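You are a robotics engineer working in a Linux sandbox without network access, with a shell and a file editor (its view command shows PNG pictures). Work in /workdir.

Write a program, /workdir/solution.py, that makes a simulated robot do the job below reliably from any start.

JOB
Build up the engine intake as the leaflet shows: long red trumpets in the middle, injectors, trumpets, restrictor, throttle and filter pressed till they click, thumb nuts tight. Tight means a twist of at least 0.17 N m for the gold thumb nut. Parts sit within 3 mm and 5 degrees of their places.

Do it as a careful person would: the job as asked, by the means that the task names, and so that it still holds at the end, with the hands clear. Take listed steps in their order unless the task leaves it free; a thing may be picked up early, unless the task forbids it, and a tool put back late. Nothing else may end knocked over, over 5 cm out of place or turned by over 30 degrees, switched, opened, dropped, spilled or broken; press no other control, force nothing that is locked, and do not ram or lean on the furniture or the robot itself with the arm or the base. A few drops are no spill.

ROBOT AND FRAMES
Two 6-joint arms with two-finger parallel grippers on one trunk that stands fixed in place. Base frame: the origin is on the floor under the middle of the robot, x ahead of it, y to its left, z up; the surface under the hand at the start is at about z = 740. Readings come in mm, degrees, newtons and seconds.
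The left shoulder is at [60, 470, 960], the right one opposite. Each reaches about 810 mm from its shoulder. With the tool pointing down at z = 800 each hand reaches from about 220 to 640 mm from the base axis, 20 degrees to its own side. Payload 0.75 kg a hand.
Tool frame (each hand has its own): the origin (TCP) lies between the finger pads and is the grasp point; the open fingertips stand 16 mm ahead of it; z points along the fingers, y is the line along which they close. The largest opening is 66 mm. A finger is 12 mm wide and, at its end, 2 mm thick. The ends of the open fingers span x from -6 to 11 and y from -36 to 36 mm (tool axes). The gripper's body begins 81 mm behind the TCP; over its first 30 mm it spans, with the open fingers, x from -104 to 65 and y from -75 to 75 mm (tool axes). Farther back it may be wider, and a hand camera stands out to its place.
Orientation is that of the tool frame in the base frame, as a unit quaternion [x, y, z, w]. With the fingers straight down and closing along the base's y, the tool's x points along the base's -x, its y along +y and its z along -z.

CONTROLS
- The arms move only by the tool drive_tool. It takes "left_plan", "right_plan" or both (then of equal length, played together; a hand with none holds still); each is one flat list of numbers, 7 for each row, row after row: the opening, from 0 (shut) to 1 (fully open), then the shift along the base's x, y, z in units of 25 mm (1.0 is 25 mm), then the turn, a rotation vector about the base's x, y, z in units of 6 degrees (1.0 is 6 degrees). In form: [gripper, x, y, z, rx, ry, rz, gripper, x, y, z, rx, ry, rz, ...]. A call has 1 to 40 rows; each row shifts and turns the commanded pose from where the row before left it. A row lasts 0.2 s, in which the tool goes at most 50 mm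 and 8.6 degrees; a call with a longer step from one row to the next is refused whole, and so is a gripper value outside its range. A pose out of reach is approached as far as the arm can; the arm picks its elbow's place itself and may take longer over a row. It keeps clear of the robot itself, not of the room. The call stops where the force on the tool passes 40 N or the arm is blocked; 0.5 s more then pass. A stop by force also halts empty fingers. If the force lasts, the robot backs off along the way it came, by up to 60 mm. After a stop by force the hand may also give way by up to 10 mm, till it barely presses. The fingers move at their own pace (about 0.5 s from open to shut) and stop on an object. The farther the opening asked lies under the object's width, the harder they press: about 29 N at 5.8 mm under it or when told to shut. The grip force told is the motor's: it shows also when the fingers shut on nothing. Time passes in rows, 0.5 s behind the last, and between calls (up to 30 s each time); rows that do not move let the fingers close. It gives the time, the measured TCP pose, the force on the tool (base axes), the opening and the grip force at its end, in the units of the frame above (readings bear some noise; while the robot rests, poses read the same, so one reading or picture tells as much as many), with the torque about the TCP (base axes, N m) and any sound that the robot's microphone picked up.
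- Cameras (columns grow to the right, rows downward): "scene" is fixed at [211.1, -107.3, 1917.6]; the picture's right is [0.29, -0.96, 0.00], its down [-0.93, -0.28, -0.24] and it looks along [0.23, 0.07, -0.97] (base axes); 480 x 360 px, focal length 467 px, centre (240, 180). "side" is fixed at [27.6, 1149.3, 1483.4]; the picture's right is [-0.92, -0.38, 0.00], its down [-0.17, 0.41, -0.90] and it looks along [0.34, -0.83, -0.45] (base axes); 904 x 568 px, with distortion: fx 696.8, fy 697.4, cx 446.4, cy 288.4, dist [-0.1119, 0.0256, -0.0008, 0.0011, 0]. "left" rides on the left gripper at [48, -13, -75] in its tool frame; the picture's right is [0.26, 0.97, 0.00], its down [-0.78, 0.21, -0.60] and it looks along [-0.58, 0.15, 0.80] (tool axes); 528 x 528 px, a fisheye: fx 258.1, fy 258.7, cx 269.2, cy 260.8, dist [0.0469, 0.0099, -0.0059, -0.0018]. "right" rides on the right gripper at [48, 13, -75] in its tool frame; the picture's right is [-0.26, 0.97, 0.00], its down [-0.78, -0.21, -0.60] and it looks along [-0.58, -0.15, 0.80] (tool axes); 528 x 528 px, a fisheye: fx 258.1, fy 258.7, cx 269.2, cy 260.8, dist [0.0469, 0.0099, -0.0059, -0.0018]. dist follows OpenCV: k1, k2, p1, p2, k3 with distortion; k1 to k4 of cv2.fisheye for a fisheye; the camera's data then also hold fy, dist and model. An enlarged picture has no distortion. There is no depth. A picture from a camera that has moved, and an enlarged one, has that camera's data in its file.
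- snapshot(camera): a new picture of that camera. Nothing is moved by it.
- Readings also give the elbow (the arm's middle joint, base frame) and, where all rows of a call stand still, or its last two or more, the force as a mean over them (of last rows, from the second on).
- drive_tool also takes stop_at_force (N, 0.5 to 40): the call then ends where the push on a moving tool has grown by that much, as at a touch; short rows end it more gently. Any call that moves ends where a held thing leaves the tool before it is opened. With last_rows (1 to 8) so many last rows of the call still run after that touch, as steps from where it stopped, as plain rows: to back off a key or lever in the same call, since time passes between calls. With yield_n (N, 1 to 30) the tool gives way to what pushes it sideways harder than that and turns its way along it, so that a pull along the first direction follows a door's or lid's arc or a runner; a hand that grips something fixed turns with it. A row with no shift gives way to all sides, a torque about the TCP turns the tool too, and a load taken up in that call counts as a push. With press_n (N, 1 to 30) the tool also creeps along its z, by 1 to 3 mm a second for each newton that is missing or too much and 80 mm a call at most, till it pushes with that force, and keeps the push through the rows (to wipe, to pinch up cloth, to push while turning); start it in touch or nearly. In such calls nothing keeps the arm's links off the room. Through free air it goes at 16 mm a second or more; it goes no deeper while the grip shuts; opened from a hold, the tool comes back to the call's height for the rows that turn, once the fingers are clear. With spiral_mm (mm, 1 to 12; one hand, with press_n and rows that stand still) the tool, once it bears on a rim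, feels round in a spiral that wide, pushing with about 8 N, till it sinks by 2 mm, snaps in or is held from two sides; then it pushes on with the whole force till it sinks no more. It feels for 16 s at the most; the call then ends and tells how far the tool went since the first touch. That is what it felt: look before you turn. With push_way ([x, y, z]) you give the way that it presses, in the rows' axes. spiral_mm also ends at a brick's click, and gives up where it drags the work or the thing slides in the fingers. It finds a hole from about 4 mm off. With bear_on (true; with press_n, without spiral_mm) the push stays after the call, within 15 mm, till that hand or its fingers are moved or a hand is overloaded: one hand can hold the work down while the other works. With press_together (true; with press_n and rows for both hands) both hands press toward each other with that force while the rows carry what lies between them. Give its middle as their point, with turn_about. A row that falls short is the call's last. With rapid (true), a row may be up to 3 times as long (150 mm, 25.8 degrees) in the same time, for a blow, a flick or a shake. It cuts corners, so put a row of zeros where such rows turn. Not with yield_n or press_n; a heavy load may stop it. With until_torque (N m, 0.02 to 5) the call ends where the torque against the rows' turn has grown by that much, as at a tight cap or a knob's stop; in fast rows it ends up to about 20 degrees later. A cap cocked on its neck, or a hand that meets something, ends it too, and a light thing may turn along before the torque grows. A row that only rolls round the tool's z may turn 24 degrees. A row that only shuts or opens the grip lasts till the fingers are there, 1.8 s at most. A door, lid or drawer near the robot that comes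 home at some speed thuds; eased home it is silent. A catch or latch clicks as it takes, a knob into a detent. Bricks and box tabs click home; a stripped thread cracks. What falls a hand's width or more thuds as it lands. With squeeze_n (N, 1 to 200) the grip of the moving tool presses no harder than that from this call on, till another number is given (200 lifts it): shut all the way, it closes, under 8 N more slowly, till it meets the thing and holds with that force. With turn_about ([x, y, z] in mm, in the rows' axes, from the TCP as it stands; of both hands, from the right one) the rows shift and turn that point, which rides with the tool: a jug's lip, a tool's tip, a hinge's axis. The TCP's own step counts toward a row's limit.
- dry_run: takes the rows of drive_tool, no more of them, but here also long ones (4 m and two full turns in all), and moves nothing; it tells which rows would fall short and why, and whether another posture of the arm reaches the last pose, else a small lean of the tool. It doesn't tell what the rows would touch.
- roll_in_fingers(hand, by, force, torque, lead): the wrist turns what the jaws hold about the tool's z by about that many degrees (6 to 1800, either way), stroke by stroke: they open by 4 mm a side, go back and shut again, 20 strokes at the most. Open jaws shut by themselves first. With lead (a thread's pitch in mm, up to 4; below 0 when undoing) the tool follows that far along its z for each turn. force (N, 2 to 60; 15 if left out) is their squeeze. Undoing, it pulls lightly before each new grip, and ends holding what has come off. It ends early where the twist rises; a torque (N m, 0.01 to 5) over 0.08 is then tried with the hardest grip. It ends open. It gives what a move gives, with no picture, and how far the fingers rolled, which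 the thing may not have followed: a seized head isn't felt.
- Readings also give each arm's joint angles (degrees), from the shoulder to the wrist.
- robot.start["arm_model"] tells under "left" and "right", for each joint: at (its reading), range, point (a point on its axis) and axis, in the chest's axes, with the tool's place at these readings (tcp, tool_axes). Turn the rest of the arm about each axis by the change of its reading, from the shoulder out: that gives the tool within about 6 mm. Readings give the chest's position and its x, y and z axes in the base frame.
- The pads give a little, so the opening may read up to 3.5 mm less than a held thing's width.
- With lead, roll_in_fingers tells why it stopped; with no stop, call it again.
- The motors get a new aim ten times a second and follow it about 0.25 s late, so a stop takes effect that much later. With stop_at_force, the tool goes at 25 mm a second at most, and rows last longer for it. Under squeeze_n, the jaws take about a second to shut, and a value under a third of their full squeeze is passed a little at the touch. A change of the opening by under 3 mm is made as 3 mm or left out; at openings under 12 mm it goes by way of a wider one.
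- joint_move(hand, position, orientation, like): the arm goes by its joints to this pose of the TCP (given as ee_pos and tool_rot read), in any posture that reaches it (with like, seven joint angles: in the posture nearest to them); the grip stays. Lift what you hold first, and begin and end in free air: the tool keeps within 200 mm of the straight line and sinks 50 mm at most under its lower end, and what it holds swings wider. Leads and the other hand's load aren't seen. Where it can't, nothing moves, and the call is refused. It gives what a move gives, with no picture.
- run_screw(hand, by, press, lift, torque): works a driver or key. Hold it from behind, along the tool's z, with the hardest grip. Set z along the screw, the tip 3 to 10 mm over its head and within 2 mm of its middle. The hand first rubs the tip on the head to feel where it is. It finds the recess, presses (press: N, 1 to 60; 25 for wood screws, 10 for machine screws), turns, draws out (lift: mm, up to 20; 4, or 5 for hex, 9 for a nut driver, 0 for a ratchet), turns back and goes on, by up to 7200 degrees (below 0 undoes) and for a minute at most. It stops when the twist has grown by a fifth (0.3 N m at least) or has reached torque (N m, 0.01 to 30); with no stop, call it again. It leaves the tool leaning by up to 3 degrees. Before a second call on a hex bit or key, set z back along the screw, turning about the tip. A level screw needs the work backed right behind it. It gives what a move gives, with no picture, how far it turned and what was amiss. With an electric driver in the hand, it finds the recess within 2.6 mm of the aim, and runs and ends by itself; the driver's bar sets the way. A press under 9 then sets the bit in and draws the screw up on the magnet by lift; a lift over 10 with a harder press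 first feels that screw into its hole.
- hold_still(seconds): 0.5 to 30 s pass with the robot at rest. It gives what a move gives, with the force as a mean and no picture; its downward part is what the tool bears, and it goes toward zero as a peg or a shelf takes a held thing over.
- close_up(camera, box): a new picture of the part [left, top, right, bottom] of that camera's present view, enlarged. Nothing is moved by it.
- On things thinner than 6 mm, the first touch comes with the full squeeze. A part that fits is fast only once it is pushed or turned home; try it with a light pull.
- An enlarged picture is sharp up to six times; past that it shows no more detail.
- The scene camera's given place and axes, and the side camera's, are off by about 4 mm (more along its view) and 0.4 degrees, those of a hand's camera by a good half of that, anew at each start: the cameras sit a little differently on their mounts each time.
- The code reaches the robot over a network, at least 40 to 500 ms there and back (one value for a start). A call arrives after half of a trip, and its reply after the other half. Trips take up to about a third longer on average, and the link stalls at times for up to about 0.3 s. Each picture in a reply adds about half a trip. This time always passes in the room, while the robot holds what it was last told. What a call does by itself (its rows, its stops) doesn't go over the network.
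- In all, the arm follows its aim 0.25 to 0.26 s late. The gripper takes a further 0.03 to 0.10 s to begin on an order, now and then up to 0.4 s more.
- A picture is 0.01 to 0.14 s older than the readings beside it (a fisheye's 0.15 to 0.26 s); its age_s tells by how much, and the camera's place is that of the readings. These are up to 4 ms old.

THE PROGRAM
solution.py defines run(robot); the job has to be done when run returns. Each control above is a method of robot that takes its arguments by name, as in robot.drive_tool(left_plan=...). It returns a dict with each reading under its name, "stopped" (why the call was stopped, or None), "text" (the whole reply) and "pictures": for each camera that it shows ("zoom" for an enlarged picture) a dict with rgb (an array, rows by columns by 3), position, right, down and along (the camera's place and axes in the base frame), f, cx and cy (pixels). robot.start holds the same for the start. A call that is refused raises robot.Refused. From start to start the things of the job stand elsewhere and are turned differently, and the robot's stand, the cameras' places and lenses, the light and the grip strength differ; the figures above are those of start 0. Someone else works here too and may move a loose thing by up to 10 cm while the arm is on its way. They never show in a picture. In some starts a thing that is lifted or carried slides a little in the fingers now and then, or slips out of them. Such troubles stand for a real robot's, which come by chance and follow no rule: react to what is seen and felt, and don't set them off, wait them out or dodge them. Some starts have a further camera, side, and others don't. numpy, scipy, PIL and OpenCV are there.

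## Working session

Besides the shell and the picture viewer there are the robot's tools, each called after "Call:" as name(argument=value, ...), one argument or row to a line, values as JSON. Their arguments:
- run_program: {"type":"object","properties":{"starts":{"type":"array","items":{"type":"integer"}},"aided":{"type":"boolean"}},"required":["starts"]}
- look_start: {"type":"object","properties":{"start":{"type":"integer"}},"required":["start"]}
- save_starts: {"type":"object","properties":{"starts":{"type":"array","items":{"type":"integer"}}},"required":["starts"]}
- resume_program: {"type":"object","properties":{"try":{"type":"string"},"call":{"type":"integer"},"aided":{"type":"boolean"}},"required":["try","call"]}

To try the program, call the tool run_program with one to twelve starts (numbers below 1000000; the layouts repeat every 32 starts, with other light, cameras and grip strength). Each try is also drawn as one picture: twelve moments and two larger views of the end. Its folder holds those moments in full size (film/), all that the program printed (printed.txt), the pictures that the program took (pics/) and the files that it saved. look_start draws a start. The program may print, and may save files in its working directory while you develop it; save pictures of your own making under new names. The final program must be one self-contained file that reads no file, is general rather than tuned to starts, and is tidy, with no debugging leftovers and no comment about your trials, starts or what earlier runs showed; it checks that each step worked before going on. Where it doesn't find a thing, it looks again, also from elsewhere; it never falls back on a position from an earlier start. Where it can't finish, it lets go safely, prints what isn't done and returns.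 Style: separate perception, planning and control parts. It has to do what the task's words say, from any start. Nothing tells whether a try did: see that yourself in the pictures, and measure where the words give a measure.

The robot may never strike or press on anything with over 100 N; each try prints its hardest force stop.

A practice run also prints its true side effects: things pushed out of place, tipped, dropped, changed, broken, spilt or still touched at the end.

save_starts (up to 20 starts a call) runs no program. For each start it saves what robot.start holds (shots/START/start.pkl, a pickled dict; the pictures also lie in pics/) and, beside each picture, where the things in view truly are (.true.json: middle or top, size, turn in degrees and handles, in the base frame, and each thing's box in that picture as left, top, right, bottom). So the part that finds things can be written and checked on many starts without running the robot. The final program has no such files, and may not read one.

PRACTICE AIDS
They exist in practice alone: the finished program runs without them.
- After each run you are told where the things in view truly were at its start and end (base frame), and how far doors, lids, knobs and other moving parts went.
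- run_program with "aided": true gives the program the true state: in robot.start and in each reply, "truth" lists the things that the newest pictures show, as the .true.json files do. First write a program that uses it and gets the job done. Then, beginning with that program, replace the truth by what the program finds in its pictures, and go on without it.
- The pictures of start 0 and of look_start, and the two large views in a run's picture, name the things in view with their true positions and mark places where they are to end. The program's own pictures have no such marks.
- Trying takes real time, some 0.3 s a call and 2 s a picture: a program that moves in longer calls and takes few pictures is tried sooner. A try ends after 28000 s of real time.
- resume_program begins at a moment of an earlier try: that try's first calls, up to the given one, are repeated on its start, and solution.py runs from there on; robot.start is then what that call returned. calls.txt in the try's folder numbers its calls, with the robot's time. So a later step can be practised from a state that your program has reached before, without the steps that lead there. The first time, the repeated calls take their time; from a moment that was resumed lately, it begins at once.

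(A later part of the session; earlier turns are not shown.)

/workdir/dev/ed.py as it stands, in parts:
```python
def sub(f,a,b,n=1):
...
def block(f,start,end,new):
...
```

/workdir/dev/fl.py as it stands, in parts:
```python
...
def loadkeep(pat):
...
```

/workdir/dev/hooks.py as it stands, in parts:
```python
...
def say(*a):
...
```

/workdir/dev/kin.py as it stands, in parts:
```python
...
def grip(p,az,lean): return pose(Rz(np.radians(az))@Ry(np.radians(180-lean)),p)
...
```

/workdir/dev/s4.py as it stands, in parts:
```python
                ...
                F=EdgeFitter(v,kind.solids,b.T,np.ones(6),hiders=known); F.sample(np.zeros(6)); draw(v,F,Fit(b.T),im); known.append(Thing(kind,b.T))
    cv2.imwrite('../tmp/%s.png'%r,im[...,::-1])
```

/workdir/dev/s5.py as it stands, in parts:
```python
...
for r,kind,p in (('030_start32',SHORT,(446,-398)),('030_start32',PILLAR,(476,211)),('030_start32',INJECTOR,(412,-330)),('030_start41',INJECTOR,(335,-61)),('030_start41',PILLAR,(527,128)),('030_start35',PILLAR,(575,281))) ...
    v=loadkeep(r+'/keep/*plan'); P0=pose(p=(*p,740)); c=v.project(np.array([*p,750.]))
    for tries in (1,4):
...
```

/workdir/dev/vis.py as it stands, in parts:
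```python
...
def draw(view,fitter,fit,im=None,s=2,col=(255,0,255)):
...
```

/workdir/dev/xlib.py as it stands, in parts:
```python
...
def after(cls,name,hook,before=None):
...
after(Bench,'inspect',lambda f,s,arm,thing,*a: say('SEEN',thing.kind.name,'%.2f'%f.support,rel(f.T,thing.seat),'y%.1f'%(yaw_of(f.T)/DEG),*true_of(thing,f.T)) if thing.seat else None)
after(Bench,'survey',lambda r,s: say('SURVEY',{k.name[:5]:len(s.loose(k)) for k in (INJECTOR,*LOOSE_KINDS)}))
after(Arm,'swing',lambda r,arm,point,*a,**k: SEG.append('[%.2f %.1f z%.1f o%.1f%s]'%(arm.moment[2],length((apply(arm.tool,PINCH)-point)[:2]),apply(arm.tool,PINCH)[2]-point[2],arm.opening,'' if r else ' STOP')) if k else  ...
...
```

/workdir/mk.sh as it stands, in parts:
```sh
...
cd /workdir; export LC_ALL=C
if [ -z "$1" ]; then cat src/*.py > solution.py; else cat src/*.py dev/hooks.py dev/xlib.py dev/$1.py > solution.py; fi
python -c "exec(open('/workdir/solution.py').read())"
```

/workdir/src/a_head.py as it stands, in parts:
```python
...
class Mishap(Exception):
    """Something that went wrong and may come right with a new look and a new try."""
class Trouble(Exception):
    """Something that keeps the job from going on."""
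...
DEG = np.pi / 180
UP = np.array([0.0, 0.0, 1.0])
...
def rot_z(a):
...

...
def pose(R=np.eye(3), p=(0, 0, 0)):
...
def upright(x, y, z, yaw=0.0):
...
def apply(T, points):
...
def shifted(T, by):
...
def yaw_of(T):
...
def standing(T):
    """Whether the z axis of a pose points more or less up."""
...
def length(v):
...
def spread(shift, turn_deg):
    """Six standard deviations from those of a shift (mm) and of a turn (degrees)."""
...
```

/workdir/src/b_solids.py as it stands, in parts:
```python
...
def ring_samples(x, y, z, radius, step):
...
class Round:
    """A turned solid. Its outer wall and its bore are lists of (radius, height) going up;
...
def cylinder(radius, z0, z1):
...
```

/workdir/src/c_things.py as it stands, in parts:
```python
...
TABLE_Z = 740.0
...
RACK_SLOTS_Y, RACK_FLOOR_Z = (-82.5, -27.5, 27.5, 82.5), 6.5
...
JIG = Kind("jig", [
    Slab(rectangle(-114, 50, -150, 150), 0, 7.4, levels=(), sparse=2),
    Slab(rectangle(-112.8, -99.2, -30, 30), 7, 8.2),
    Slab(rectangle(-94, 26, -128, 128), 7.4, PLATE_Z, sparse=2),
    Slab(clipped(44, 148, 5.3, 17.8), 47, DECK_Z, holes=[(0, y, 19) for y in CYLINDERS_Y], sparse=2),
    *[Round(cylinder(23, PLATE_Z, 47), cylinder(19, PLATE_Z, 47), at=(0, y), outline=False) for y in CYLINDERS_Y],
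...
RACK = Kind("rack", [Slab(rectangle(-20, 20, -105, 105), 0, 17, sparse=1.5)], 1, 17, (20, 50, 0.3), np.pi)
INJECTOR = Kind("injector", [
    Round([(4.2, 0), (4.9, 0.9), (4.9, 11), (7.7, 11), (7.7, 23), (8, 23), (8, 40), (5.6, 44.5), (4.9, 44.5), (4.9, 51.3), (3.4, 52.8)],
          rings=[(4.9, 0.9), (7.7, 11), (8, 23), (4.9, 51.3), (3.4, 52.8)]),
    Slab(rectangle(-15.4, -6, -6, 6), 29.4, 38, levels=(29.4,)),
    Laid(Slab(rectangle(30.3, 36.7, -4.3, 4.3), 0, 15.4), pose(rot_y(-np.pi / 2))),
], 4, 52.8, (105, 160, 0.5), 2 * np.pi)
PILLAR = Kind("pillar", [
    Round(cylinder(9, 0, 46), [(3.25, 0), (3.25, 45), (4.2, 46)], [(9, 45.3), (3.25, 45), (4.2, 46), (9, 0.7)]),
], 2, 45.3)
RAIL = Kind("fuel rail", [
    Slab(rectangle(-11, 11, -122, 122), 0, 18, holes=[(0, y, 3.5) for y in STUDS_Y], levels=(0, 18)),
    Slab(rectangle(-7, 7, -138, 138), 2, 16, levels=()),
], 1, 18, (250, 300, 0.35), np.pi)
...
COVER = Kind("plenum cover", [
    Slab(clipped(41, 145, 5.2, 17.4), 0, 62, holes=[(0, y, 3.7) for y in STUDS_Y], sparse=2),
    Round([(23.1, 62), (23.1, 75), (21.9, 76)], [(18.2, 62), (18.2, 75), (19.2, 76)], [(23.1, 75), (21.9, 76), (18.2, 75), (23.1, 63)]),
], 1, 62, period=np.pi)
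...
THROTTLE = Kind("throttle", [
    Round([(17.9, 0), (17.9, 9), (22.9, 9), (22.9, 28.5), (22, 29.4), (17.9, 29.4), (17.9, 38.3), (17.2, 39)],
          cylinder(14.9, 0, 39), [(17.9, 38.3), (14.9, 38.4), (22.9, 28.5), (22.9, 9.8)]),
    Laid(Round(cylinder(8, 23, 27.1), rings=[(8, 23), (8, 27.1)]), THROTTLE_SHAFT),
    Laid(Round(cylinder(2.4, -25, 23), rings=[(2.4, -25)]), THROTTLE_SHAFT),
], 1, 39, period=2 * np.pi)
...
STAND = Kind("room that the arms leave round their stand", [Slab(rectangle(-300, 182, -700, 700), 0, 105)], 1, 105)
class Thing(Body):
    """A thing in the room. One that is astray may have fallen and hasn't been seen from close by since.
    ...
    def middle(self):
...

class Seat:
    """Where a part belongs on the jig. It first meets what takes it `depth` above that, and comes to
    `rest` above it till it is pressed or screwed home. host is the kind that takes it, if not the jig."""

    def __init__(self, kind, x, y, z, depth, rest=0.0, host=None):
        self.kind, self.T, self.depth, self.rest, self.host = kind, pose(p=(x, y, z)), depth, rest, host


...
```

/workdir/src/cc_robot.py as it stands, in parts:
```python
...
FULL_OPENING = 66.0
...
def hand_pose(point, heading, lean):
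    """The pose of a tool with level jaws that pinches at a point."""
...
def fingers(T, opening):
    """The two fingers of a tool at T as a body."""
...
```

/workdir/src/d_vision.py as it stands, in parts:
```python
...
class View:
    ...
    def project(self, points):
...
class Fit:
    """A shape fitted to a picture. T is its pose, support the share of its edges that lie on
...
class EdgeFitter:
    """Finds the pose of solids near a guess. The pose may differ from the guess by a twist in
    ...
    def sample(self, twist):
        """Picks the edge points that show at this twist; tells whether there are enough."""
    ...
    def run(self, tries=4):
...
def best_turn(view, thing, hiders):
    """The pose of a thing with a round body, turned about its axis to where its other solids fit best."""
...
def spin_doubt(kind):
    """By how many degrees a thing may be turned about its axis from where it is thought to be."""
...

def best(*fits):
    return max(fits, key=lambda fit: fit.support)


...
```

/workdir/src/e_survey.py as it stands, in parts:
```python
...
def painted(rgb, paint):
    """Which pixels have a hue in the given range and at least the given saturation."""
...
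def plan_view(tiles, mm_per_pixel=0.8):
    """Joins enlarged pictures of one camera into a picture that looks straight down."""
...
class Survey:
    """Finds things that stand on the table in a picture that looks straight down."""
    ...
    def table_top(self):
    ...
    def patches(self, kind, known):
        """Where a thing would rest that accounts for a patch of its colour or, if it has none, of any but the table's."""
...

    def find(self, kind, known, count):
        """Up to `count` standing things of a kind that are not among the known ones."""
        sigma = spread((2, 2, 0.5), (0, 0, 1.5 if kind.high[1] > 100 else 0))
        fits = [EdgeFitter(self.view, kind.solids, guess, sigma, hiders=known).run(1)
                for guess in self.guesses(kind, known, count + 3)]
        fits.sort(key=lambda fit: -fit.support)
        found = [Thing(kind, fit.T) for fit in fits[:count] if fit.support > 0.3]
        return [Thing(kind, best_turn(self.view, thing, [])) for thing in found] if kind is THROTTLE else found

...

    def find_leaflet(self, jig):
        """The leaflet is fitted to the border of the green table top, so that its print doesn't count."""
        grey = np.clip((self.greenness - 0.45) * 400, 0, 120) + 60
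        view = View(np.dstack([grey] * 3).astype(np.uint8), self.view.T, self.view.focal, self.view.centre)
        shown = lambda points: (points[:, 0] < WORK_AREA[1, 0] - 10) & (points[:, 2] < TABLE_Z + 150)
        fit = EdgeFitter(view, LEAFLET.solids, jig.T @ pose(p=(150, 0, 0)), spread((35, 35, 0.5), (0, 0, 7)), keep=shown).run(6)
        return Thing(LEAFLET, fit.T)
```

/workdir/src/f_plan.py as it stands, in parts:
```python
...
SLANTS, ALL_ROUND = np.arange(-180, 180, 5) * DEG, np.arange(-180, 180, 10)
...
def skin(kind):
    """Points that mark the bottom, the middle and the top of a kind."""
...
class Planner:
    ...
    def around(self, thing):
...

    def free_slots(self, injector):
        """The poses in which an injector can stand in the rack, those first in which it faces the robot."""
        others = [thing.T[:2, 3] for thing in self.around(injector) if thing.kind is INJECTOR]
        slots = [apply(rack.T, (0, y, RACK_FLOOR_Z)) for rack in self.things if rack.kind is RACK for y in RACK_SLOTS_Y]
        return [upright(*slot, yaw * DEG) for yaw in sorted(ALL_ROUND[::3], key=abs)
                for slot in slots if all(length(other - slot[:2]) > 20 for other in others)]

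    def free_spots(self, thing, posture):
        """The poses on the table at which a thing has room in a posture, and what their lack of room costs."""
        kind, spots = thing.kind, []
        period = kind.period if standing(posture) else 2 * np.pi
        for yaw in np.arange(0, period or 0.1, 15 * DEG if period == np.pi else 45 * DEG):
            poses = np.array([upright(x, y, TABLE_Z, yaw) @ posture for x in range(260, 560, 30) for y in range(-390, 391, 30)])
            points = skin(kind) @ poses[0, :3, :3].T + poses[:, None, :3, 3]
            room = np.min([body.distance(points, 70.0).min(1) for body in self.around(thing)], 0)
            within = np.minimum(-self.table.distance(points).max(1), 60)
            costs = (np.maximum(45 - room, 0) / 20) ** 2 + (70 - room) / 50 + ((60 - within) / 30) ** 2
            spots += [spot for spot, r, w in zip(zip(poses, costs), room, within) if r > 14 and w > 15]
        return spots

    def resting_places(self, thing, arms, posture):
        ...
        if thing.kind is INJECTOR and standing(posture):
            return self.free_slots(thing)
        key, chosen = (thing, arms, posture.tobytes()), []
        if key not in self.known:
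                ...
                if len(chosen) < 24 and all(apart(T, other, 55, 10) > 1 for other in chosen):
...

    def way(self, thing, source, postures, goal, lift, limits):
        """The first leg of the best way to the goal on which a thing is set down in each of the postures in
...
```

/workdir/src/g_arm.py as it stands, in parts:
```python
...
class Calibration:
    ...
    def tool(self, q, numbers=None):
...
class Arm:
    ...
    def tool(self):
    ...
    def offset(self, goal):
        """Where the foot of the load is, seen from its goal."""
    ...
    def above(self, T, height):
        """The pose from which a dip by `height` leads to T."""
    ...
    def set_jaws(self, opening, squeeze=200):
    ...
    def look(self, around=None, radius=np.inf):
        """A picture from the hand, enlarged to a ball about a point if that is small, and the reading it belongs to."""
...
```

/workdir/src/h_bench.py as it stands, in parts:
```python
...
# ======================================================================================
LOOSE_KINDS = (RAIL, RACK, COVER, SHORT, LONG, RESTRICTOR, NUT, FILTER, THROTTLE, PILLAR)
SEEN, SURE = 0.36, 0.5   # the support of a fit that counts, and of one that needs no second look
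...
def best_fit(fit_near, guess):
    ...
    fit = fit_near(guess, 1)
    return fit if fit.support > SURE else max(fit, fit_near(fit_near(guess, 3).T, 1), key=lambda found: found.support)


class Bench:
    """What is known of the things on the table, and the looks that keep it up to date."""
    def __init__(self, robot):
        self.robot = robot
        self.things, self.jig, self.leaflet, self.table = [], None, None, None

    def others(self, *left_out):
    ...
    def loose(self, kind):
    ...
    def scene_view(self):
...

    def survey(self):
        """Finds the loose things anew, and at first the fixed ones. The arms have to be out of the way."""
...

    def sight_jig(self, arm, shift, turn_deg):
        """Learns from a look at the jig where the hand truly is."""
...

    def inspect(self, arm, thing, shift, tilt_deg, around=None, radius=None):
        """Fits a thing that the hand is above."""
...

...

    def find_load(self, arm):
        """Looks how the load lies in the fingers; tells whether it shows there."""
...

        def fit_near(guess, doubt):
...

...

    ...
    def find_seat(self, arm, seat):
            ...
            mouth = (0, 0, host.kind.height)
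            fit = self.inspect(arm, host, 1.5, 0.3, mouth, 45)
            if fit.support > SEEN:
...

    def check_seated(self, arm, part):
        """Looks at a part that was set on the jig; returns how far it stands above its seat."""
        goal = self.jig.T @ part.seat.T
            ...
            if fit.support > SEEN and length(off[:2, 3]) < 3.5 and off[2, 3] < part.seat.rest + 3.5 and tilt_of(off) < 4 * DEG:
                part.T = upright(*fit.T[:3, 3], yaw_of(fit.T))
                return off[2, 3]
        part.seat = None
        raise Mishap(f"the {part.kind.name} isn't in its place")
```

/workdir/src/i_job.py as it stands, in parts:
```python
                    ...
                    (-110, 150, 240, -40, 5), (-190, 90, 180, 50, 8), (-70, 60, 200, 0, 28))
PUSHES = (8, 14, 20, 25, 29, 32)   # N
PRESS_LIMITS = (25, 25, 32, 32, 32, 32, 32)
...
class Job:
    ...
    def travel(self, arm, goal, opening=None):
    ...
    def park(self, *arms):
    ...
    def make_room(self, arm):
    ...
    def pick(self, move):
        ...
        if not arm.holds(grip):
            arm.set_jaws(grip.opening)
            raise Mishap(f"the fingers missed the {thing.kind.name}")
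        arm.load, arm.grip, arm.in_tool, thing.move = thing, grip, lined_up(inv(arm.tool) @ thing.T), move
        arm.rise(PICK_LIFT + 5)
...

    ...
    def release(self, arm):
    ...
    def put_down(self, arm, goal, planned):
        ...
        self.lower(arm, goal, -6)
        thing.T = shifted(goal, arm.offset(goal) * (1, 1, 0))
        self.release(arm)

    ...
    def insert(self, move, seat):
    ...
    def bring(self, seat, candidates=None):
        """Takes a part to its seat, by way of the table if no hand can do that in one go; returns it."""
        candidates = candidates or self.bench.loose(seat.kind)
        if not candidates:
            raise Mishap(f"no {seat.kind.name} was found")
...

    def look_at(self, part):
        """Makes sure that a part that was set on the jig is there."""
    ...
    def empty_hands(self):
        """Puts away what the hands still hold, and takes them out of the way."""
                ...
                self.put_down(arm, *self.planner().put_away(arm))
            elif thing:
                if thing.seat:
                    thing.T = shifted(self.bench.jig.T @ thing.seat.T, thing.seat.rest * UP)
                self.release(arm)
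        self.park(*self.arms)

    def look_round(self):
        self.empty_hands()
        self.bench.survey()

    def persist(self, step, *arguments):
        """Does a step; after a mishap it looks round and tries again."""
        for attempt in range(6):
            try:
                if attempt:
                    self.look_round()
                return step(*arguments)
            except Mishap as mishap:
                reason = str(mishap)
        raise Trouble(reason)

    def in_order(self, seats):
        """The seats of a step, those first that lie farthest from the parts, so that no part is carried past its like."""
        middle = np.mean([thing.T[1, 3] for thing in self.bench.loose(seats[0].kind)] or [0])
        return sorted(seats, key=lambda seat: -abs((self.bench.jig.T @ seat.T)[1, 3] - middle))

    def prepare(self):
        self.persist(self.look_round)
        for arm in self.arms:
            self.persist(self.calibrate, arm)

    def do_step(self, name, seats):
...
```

View /workdir/tmp/a.png

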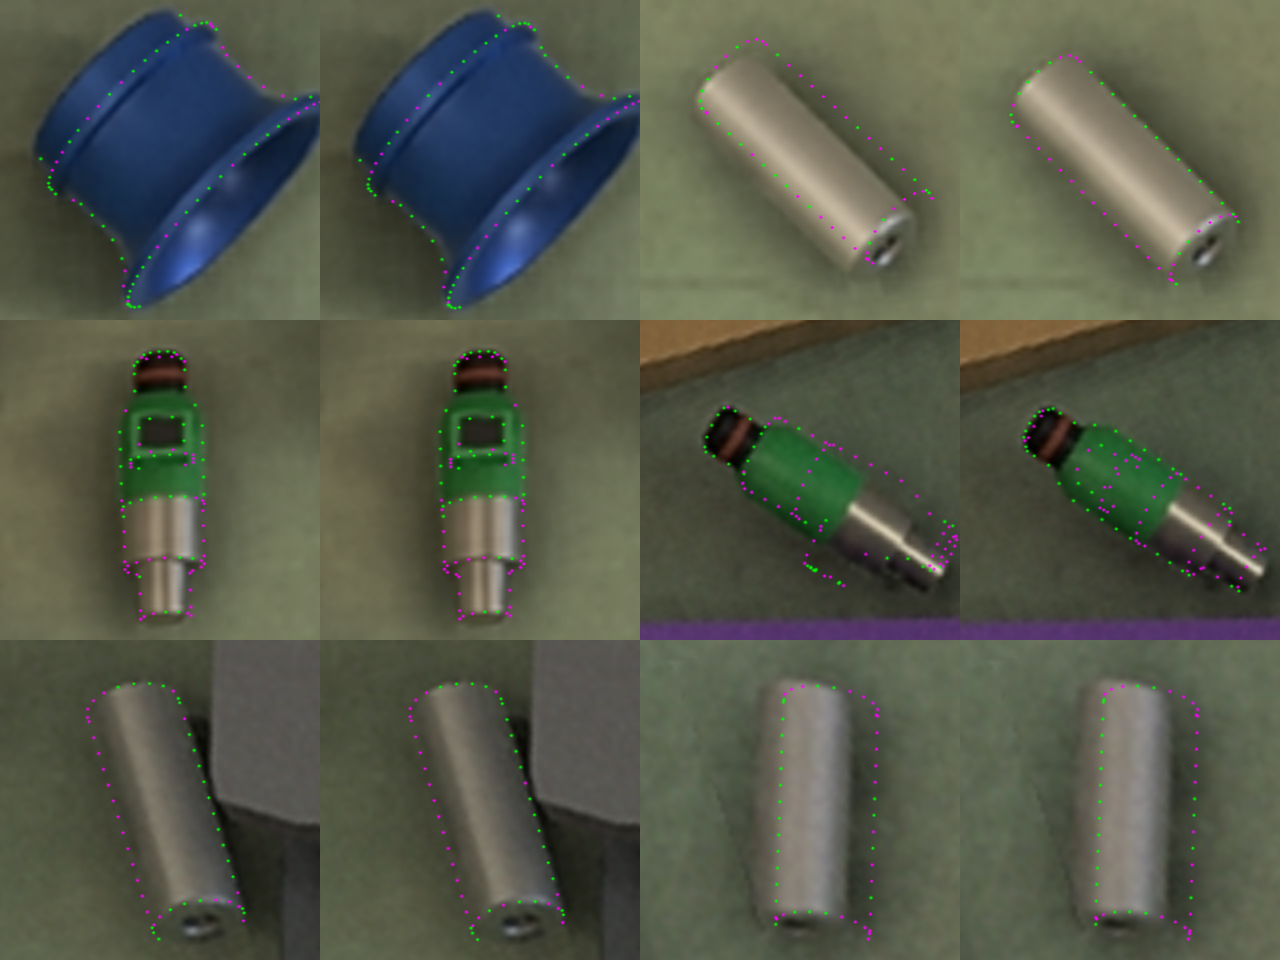

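```bash
cd /workdir && cat > tmp/e.py <<'EOF'
import sys; sys.path.insert(0,'dev')
from ed import *
sub('c_things.py','''    Round(cylinder(9, 0, 46), [(3.25, 0), (3.25, 45), (4.2, 46)], [(9, 45.3), (3.25, 45), (4.2, 46), (9, 0.7)]),''',
'''    Round(cylinder(9, 0, 46), [(4.2, 0), (3.25, 1), (3.25, 45), (4.2, 46)], [(9, 45.3), (3.25, 45), (4.2, 46), (9, 0.7), (4.2, 0), (3.25, 1)]),''')
block('d_vision.py','def best(*fits)',None,'''def best(fits):
    return max(fits, key=lambda fit: fit.support, default=Fit(None))


def fit_resting(view, kind, guess, shift, tilt_deg, hiders, body_only=False, tries=4):
    """Fits a thing that stands or lies within about `shift` (x, y, z) of a guess."""
    solids, spin = (kind.solids[:1], 0) if body_only else (kind.solids, spin_doubt(kind))
    turns = (tilt_deg, tilt_deg, spin) if abs(guess[2, 2]) > 0.7 else (spin, 4, 2 * shift[0])
    pivot = upright(*apply(guess, kind.middle), np.arctan2(guess[1, 2], guess[0, 2]))
    return EdgeFitter(view, solids, guess, spread(shift, turns), pivot, hiders).run(tries)


def fit_any_spin(view, kind, guess, shift, tilt_deg, hiders):
    """Like fit_resting, for a thing that may be turned about its axis by any angle."""
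    if kind in (INJECTOR, THROTTLE):
        guess = best_turn(view, Thing(kind, fit_resting(view, kind, guess, shift, tilt_deg, hiders, True).T), hiders)
    return fit_resting(view, kind, guess, shift, tilt_deg, hiders)
''')
block('e_survey.py','    def find(self','    def find_leaflet','''    def toppled(self, kind, known):
        """Fits of a kind that lies or stands on its head."""
        postures = [pose(rot_z(yaw)) @ kind.lying for yaw in np.arange(0, 360, 20) * DEG] + [kind.flipped] * (kind is not PILLAR)
        for point in self.patches(kind, known):
            rough = best(fit_resting(self.view, kind, shifted(T, point), (4, 4, 1), 1, known, True, 2) for T in postures)
            fit = fit_any_spin(self.view, kind, rough.T, (1.5, 1.5, 1), 1, known)
            yield Fit(fit.T, fit.support * (0.88 if fit.T[2, 2] < -0.7 else 1.15))

    def find(self, kind, known, count, astray=False):
        """Up to `count` things of a kind that are not among the known ones; only those astray may have toppled."""
        sigma = spread((2, 2, 0.5), (0, 0, 1.5 if kind.high[1] > 100 else 0))
        guesses = [] if kind is INJECTOR else list(self.guesses(kind, known, count + 3))
        if astray and kind.lying is not None and kind is not INJECTOR:
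            guesses += [pose(p=point) for point in self.patches(kind, known)]
        fits = [EdgeFitter(self.view, kind.solids, guess, sigma, hiders=known).run(1) for guess in guesses]
        if astray and kind.lying is not None:
            fits += self.toppled(kind, known)
        found = []
        for fit in sorted(fits, key=lambda fit: -fit.support):
            thing = Thing(kind, fit.T, astray)
            if len(found) < count and fit.support > 0.3 and all(length(thing.middle - other.middle) > 1.5 * kind.high[0] for other in found):
                found.append(Thing(kind, best_turn(self.view, thing, []), astray) if kind is THROTTLE else thing)
        return found

    def shows(self, thing, others):
        """Whether a thing is still where it was."""
        if thing.kind is not INJECTOR:
            return fit_resting(self.view, thing.kind, thing.T, (2.5, 2.5, 0.5), 0.3, others, tries=2).support > 0.3
        points = np.vstack([ring_samples(0, 0, 32, radius, 1.0)[0] for radius in (4, 6, 8)])
        u, v = np.clip(self.view.project(apply(thing.T, points)) + 0.5, 0, self.view.size - 1).astype(int).T
        return painted(self.view.rgb[v, u][None], INJECTOR.paint).mean() > 0.1

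''')
block('h_bench.py','    def survey(self)','    def sight_jig','''    def missing(self, kind):
        return kind.count - sum(thing.kind is kind for thing in self.things)

    def forget(self, thing):
        self.things = self.others(thing)

    def survey(self):
        """Brings what is known up to date by the scene camera. The arms have to be out of the way."""
        survey = Survey(self.scene_view())
        self.things = [thing for thing in self.things
                       if thing.kind not in LOOSE_KINDS or thing.seat or survey.shows(thing, self.others(thing))]
        self.add_missing(survey)

    def survey_from(self, arm):
        """Looks for what is missing with a hand's camera."""
        camera = arm.calibration.camera(arm.q)
        self.add_missing(Survey(plan_view([arm.look(apply(camera, (0, 0, 100)), 64)[0]])))

    def add_missing(self, survey):
        astray = self.jig is not None
        if self.jig is None:
            self.jig = next(iter(survey.find(JIG, [], 1)), None)
            if self.jig is None:
                return
            self.table = survey.table_top()
            self.things = [self.jig, survey.find_leaflet(self.jig), Thing(STAND, upright(0, 0, TABLE_Z))]
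        for kind in LOOSE_KINDS:
            for slot in free_slots(self.things) if kind is INJECTOR else ():
                if self.missing(kind) and survey.shows(Thing(kind, slot), []):
                    self.things.append(Thing(kind, slot, astray))
            if self.missing(kind):
                self.things += survey.find(kind, self.things, self.missing(kind), astray)

''')
sub('h_bench.py','LOOSE_KINDS = (RAIL, RACK, COVER,','LOOSE_KINDS = (RAIL, RACK, COVER, INJECTOR,')
sub('h_bench.py','self.things, self.jig, self.leaflet, self.table = [], None, None, None','self.things, self.jig, self.table = [], None, None')
block('h_bench.py','    def inspect(','    def find_load','''    def look_at(self, arm, thing, margin, around=None):
        """A picture of a thing that the hand is above, or of a spot on it, and the bodies that may hide it."""
        kind = thing.kind
        view, q = arm.look(thing.middle, length(kind.high - kind.low) / 2 + margin) if around is None else arm.look(around, margin)
        return view, [fingers(arm.calibration.tool(q), arm.opening)] + self.others(thing)

    def inspect(self, arm, thing, shift, tilt_deg, around=None):
        """Fits a thing that the hand is above."""
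        view, hiders = self.look_at(arm, thing, 2.5 * shift if around is None else 45, around)
        fit = fit_resting(view, thing.kind, thing.T, (shift, shift, 2), tilt_deg, hiders)
        if thing.kind is THROTTLE and fit.support < SURE:
            return best([fit, fit_any_spin(view, thing.kind, fit.T, (shift, shift, 2), tilt_deg, hiders)])
        return fit

    def check_loose(self, arm, thing):
        """Looks where a thing is that the hand is about to take and, if it is astray, which end is which."""
        kind = thing.kind
        if thing.astray and kind.lying is not None:
            view, hiders = self.look_at(arm, thing, 12)
            guesses = [thing.T] if kind is PILLAR or kind is INJECTOR and standing(thing.T) else [thing.T, thing.T @ kind.flipped]
            fit = best(fit_any_spin(view, kind, T, (4, 4, 2), 1, hiders) for T in guesses)
        else:
            fit = self.inspect(arm, thing, 4, 0.3)
        if fit.support < SEEN:
            self.forget(thing)
            raise Mishap(f"the {kind.name} is not where it was")
        thing.T, thing.astray = fit.T, False

''')
sub('h_bench.py','self.inspect(arm, host, 1.5, 0.3, mouth, 45)','self.inspect(arm, host, 1.5, 0.3, apply(host.T, mouth))')
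sub('h_bench.py','''    return fit if fit.support > SURE else max(fit, fit_near(fit_near(guess, 3).T, 1), key=lambda found: found.support)''','''    return fit if fit.support > SURE else best([fit, fit_near(fit_near(guess, 3).T, 1)])''')
sub('h_bench.py','''                part.T = upright(*fit.T[:3, 3], yaw_of(fit.T))
                return off[2, 3]
        part.seat = None
''','''                part.T, part.astray = upright(*fit.T[:3, 3], yaw_of(fit.T)), False
                return off[2, 3]
        if part.astray and not part.clicked:
            part.seat = None
        part.astray = True
''')
sub('h_bench.py','''returns how far it stands above its seat."""''','''returns how far it stands above its seat. One that
        fails this twice running counts as loose again."""''')
block('f_plan.py','    def free_slots(','    def free_spots','')
sub('f_plan.py','''            return self.free_slots(thing)
''','''            return [upright(*slot[:3, 3], yaw * DEG) for yaw in sorted(ALL_ROUND[::3], key=abs) for slot in free_slots(self.around(thing))]
''')
sub('c_things.py','''class Seat:''','''def free_slots(things):
    """The poses for injectors in the slots of the rack that are empty."""
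    slots = [rack.T @ pose(p=(0, y, RACK_FLOOR_Z)) for rack in things if rack.kind is RACK for y in RACK_SLOTS_Y]
    injectors = [thing for thing in things if thing.kind is INJECTOR]
    return [slot for slot in slots if all(length(thing.middle - apply(slot, INJECTOR.middle)) > 20 for thing in injectors)]


class Seat:''')
sub('i_job.py','''            arm.set_jaws(grip.opening)
            raise Mishap(f"the fingers missed''','''            arm.set_jaws(grip.opening)
            self.bench.forget(thing)
            raise Mishap(f"the fingers missed''')
sub('i_job.py','''        thing.T = shifted(goal, arm.offset(goal) * (1, 1, 0))
''','''        thing.T, thing.astray = shifted(goal, arm.offset(goal) * (1, 1, 0)), not standing(goal)
''')
sub('i_job.py','''        candidates = candidates or self.bench.loose(seat.kind)
''','''        loose = self.bench.loose(seat.kind)
        candidates = candidates or [thing for thing in loose if apply(thing.T, skin(thing.kind))[:, 2].min() > TABLE_Z + 11] or loose
''')
sub('i_job.py','''by way of the table if no hand can do that in one go; returns it."""''','''by way of the table if no hand can do that in one go; returns it. A part
        that has come to rest on something else is taken first."""''')
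block('i_job.py','            elif thing:\n','    def in_order','''            elif thing:
                if thing.seat:
                    thing.T, thing.astray = shifted(self.bench.jig.T @ thing.seat.T, thing.seat.rest * UP), True
                else:
                    self.bench.forget(thing)
                self.release(arm)
        self.park(*self.arms)

    def look_round(self, thoroughly):
        """Looks over the table; for what the scene camera doesn't show, if need be also with the hands' cameras."""
        self.empty_hands()
        self.bench.survey()
        for arm, (x, y, heading) in itertools.product(self.arms, SEARCH_STANCES):
            if thoroughly and any(self.bench.missing(kind) for kind in LOOSE_KINDS):
                side = np.sign(arm.shoulder[1])
                self.make_room(arm)
                self.travel(arm, hand_pose(np.array([x, side * y, 1010.0]), side * heading * DEG, -10 * DEG), FULL_OPENING)
                self.bench.survey_from(arm)

    def persist(self, step, *arguments):
        """Does a step; after a mishap it looks round and tries again."""
        for attempt in range(7):
            try:
                if attempt:
                    self.look_round(thoroughly=attempt > 1)
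                return step(*arguments)
            except Mishap as mishap:
                reason = str(mishap)
        raise Trouble(reason)

''')
sub('i_job.py','''    def prepare(self):
        self.persist(self.look_round)
''','''    def find_jig(self):
        if self.bench.jig is None:
            raise Mishap("the jig wasn't found")

    def prepare(self):
        self.persist(self.find_jig)
''')
sub('i_job.py','''PUSHES = ''','''# Where a hand looks over the table from: x, y (toward its own side) and heading (outward).
SEARCH_STANCES = ((400, 400, 10), (400, 170, -30), (230, 300, -15))
PUSHES = ''')
s=open('dev/xlib.py').read().replace("for k in (INJECTOR,*LOOSE_KINDS)}","for k in LOOSE_KINDS},[(t.kind.name,t.middle.round(),t.T[:3,2]) for t in s.things if t.astray]").replace("after(Bench,'survey',","after(Bench,'add_missing',").replace("lambda r,s: say('SURVEY'","lambda r,s,v: say('SURVEY'"); open('dev/xlib.py','w').write(s)
EOF
python tmp/e.py; ./mk.sh x8; cd dev; cat > s6.py <<'EOF'
from fl import *
for r in sys.argv[1:]:
    v=loadkeep(r+'/keep/*plan'); S=Survey(v); b=Bench(None); t0=time.time()
    b.jig=S.find(JIG,[],1)[0]; b.things=[b.jig,S.find_leaflet(b.jig)]
    b.add_missing(S); print(r,'%.0fs'%(time.time()-t0),[k.name for k in LOOSE_KINDS if b.missing(k)], [t.kind.name for t in b.things[2:] if not S.shows(t,b.others(t))])
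    im=v.rgb.copy()
    for t in b.things[2:]:
        F=EdgeFitter(v,t.solids,t.T,np.ones(6),step=1.5); F.sample(np.zeros(6)); draw(v,F,Fit(t.T),im,1)
        cv2.putText(im,t.kind.name[:3]+(' U' if standing(t.T) else ' F' if t.T[2,2]<-.7 else ' L'),tuple(v.project(t.middle).astype(int)+(10,-25)),0,.55,(255,255,0),1,cv2.LINE_AA)
        if abs(t.T[2,2])<.7: cv2.arrowedLine(im,tuple(v.project(t.T[:3,3]).astype(int)),tuple(v.project(apply(t.T,(0,0,t.kind.height))).astype(int)),(0,255,255),1)
    cv2.imwrite('../tmp/%s.png'%r,im[200:760,330:1430,::-1])
EOF
python s6.py 030_start32 030_start35 > ../tmp/f.txt & python s6.py 030_start41; wait; cat ../tmp/f.txt; cd ..; python -c "
import cv2,numpy as np
cv2.imwrite('tmp/a.png',np.vstack([cv2.imread('tmp/030_start%d.png'%k) for k in (32,35,41)]))"
```

```text
030_start41 42s [] []
030_start32 42s ['injector'] []
030_start35 38s [] []
```

View /workdir/tmp/a.png

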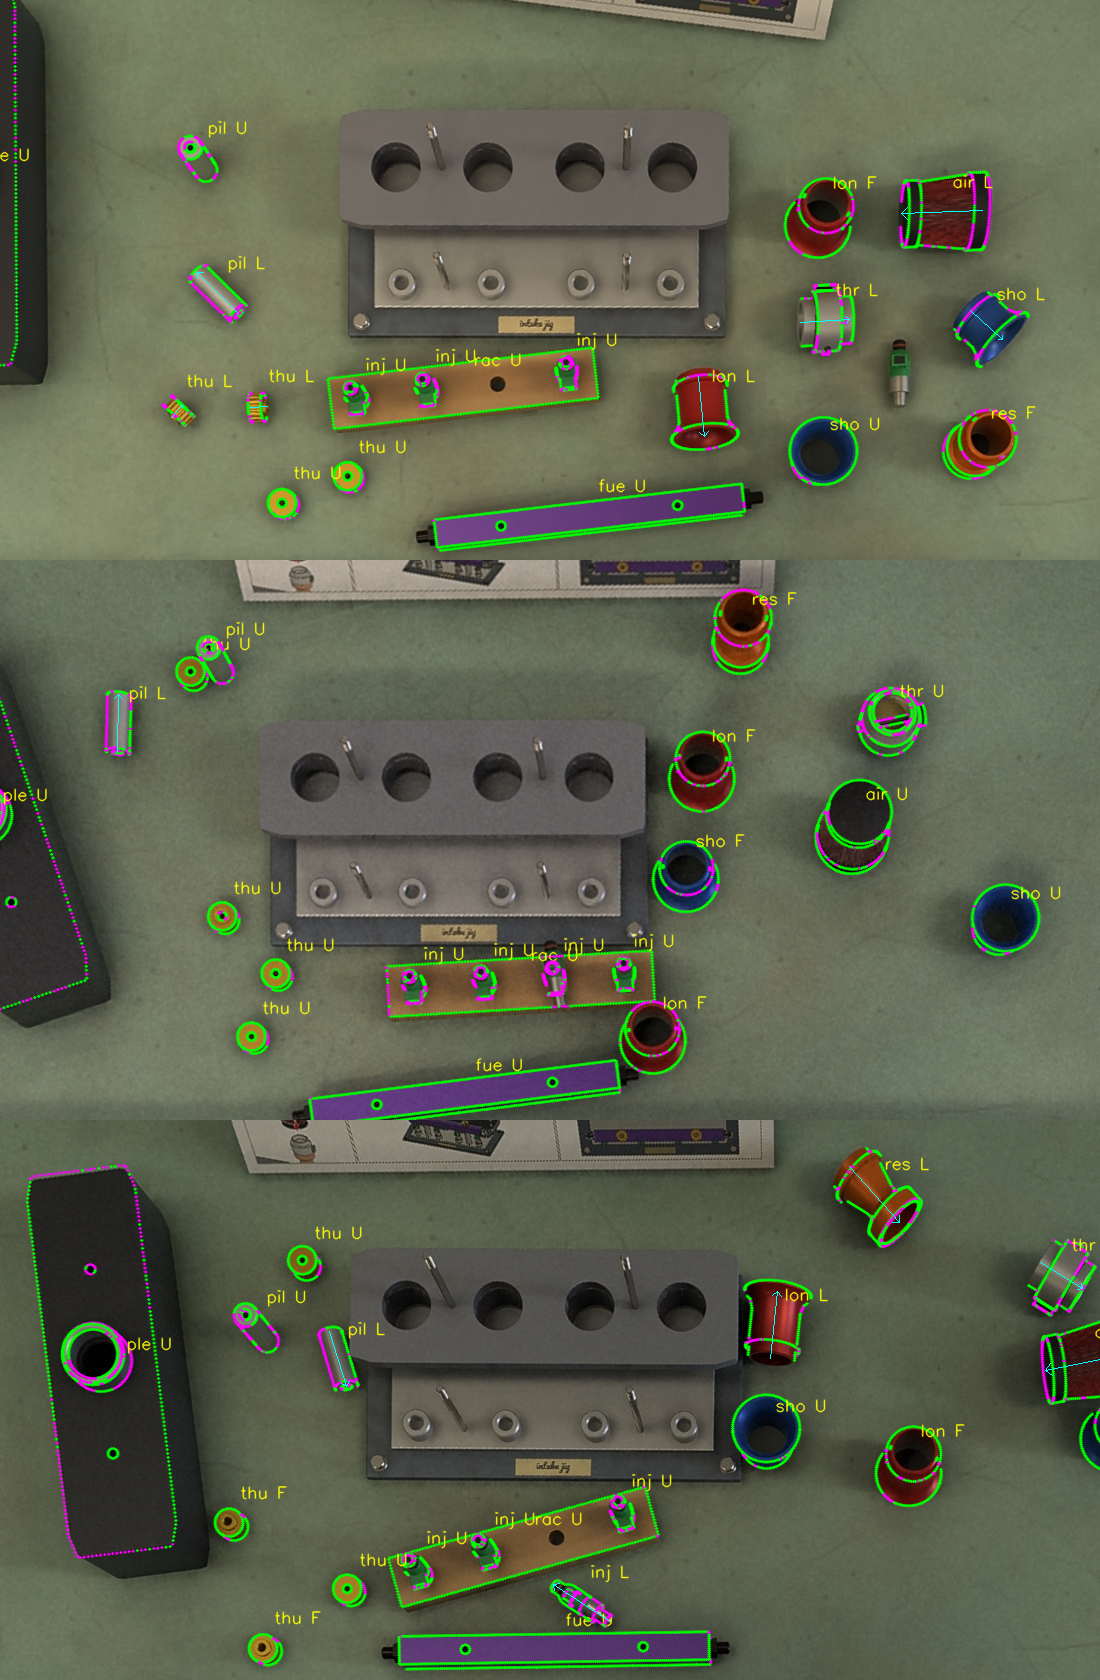

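```bash
cd /workdir; ls; wc -l src/*; cat mk.sh; ls dev; ls runs | tail -20
```

```text
dev
mk.sh
pics
runs
shots
solution.py
src
src_v1
src_v2
src_v3
src_v4
start0
tmp
   126 src/a_head.py
   170 src/b_solids.py
   140 src/c_things.py
    87 src/cc_robot.py
   250 src/d_vision.py
   149 src/e_survey.py
   354 src/f_plan.py
   258 src/g_arm.py
   163 src/h_bench.py
   365 src/i_job.py
  2062 total
#!/bin/bash
cd /workdir; export LC_ALL=C
if [ -z "$1" ]; then cat src/*.py > solution.py; else cat src/*.py dev/hooks.py dev/xlib.py dev/$1.py > solution.py; fi
python -c "exec(open('/workdir/solution.py').read())"
a1.py
a2.py
an.py
b1.py
bundle.py
cam.py
cl.py
dk.py
e1.py
e2.py
e3.py
e4.py
e5.py
ed.py
exp_base.py
fi1.py
fi2.py
fi3.py
fitload.py
fl.py
hooks.py
k1.py
k2.py
kin.py
lg.sh
m1.py
m2.py
m3.py
m4.py
mos.py
nut.py
nut2.py
p1.py
p2.py
p3.py
p4.py
p5.py
prof.py
raw.py
s1.py
s2.py
s3.py
s4.py
s5.py
s6.py
sh.py
sl.py
st.py
t1.py
t10.py
t11.py
t12.py
t13.py
t14.py
t15.py
t16.py
t17.py
t18.py
t19.py
t2.py
t3.py
t4.py
t5.py
t6.py
t7.py
t8.py
t9.py
th1.py
th2.py
vis.py
x1.py
x10.py
x11.py
x12.py
x13.py
x2.py
x3.py
x4.py
x5.py
x6.py
x7.py
x8.py
x9.py
xlib.py
026_start1
026_start3
026_start7
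027_start10
027_start11
027_start12
027_start2
027_start3
027_start7
027_start8
027_start9
028_start0
029_start12
029_start13
029_start14
029_start15
030_start32
030_start35
030_start38
030_start41
```

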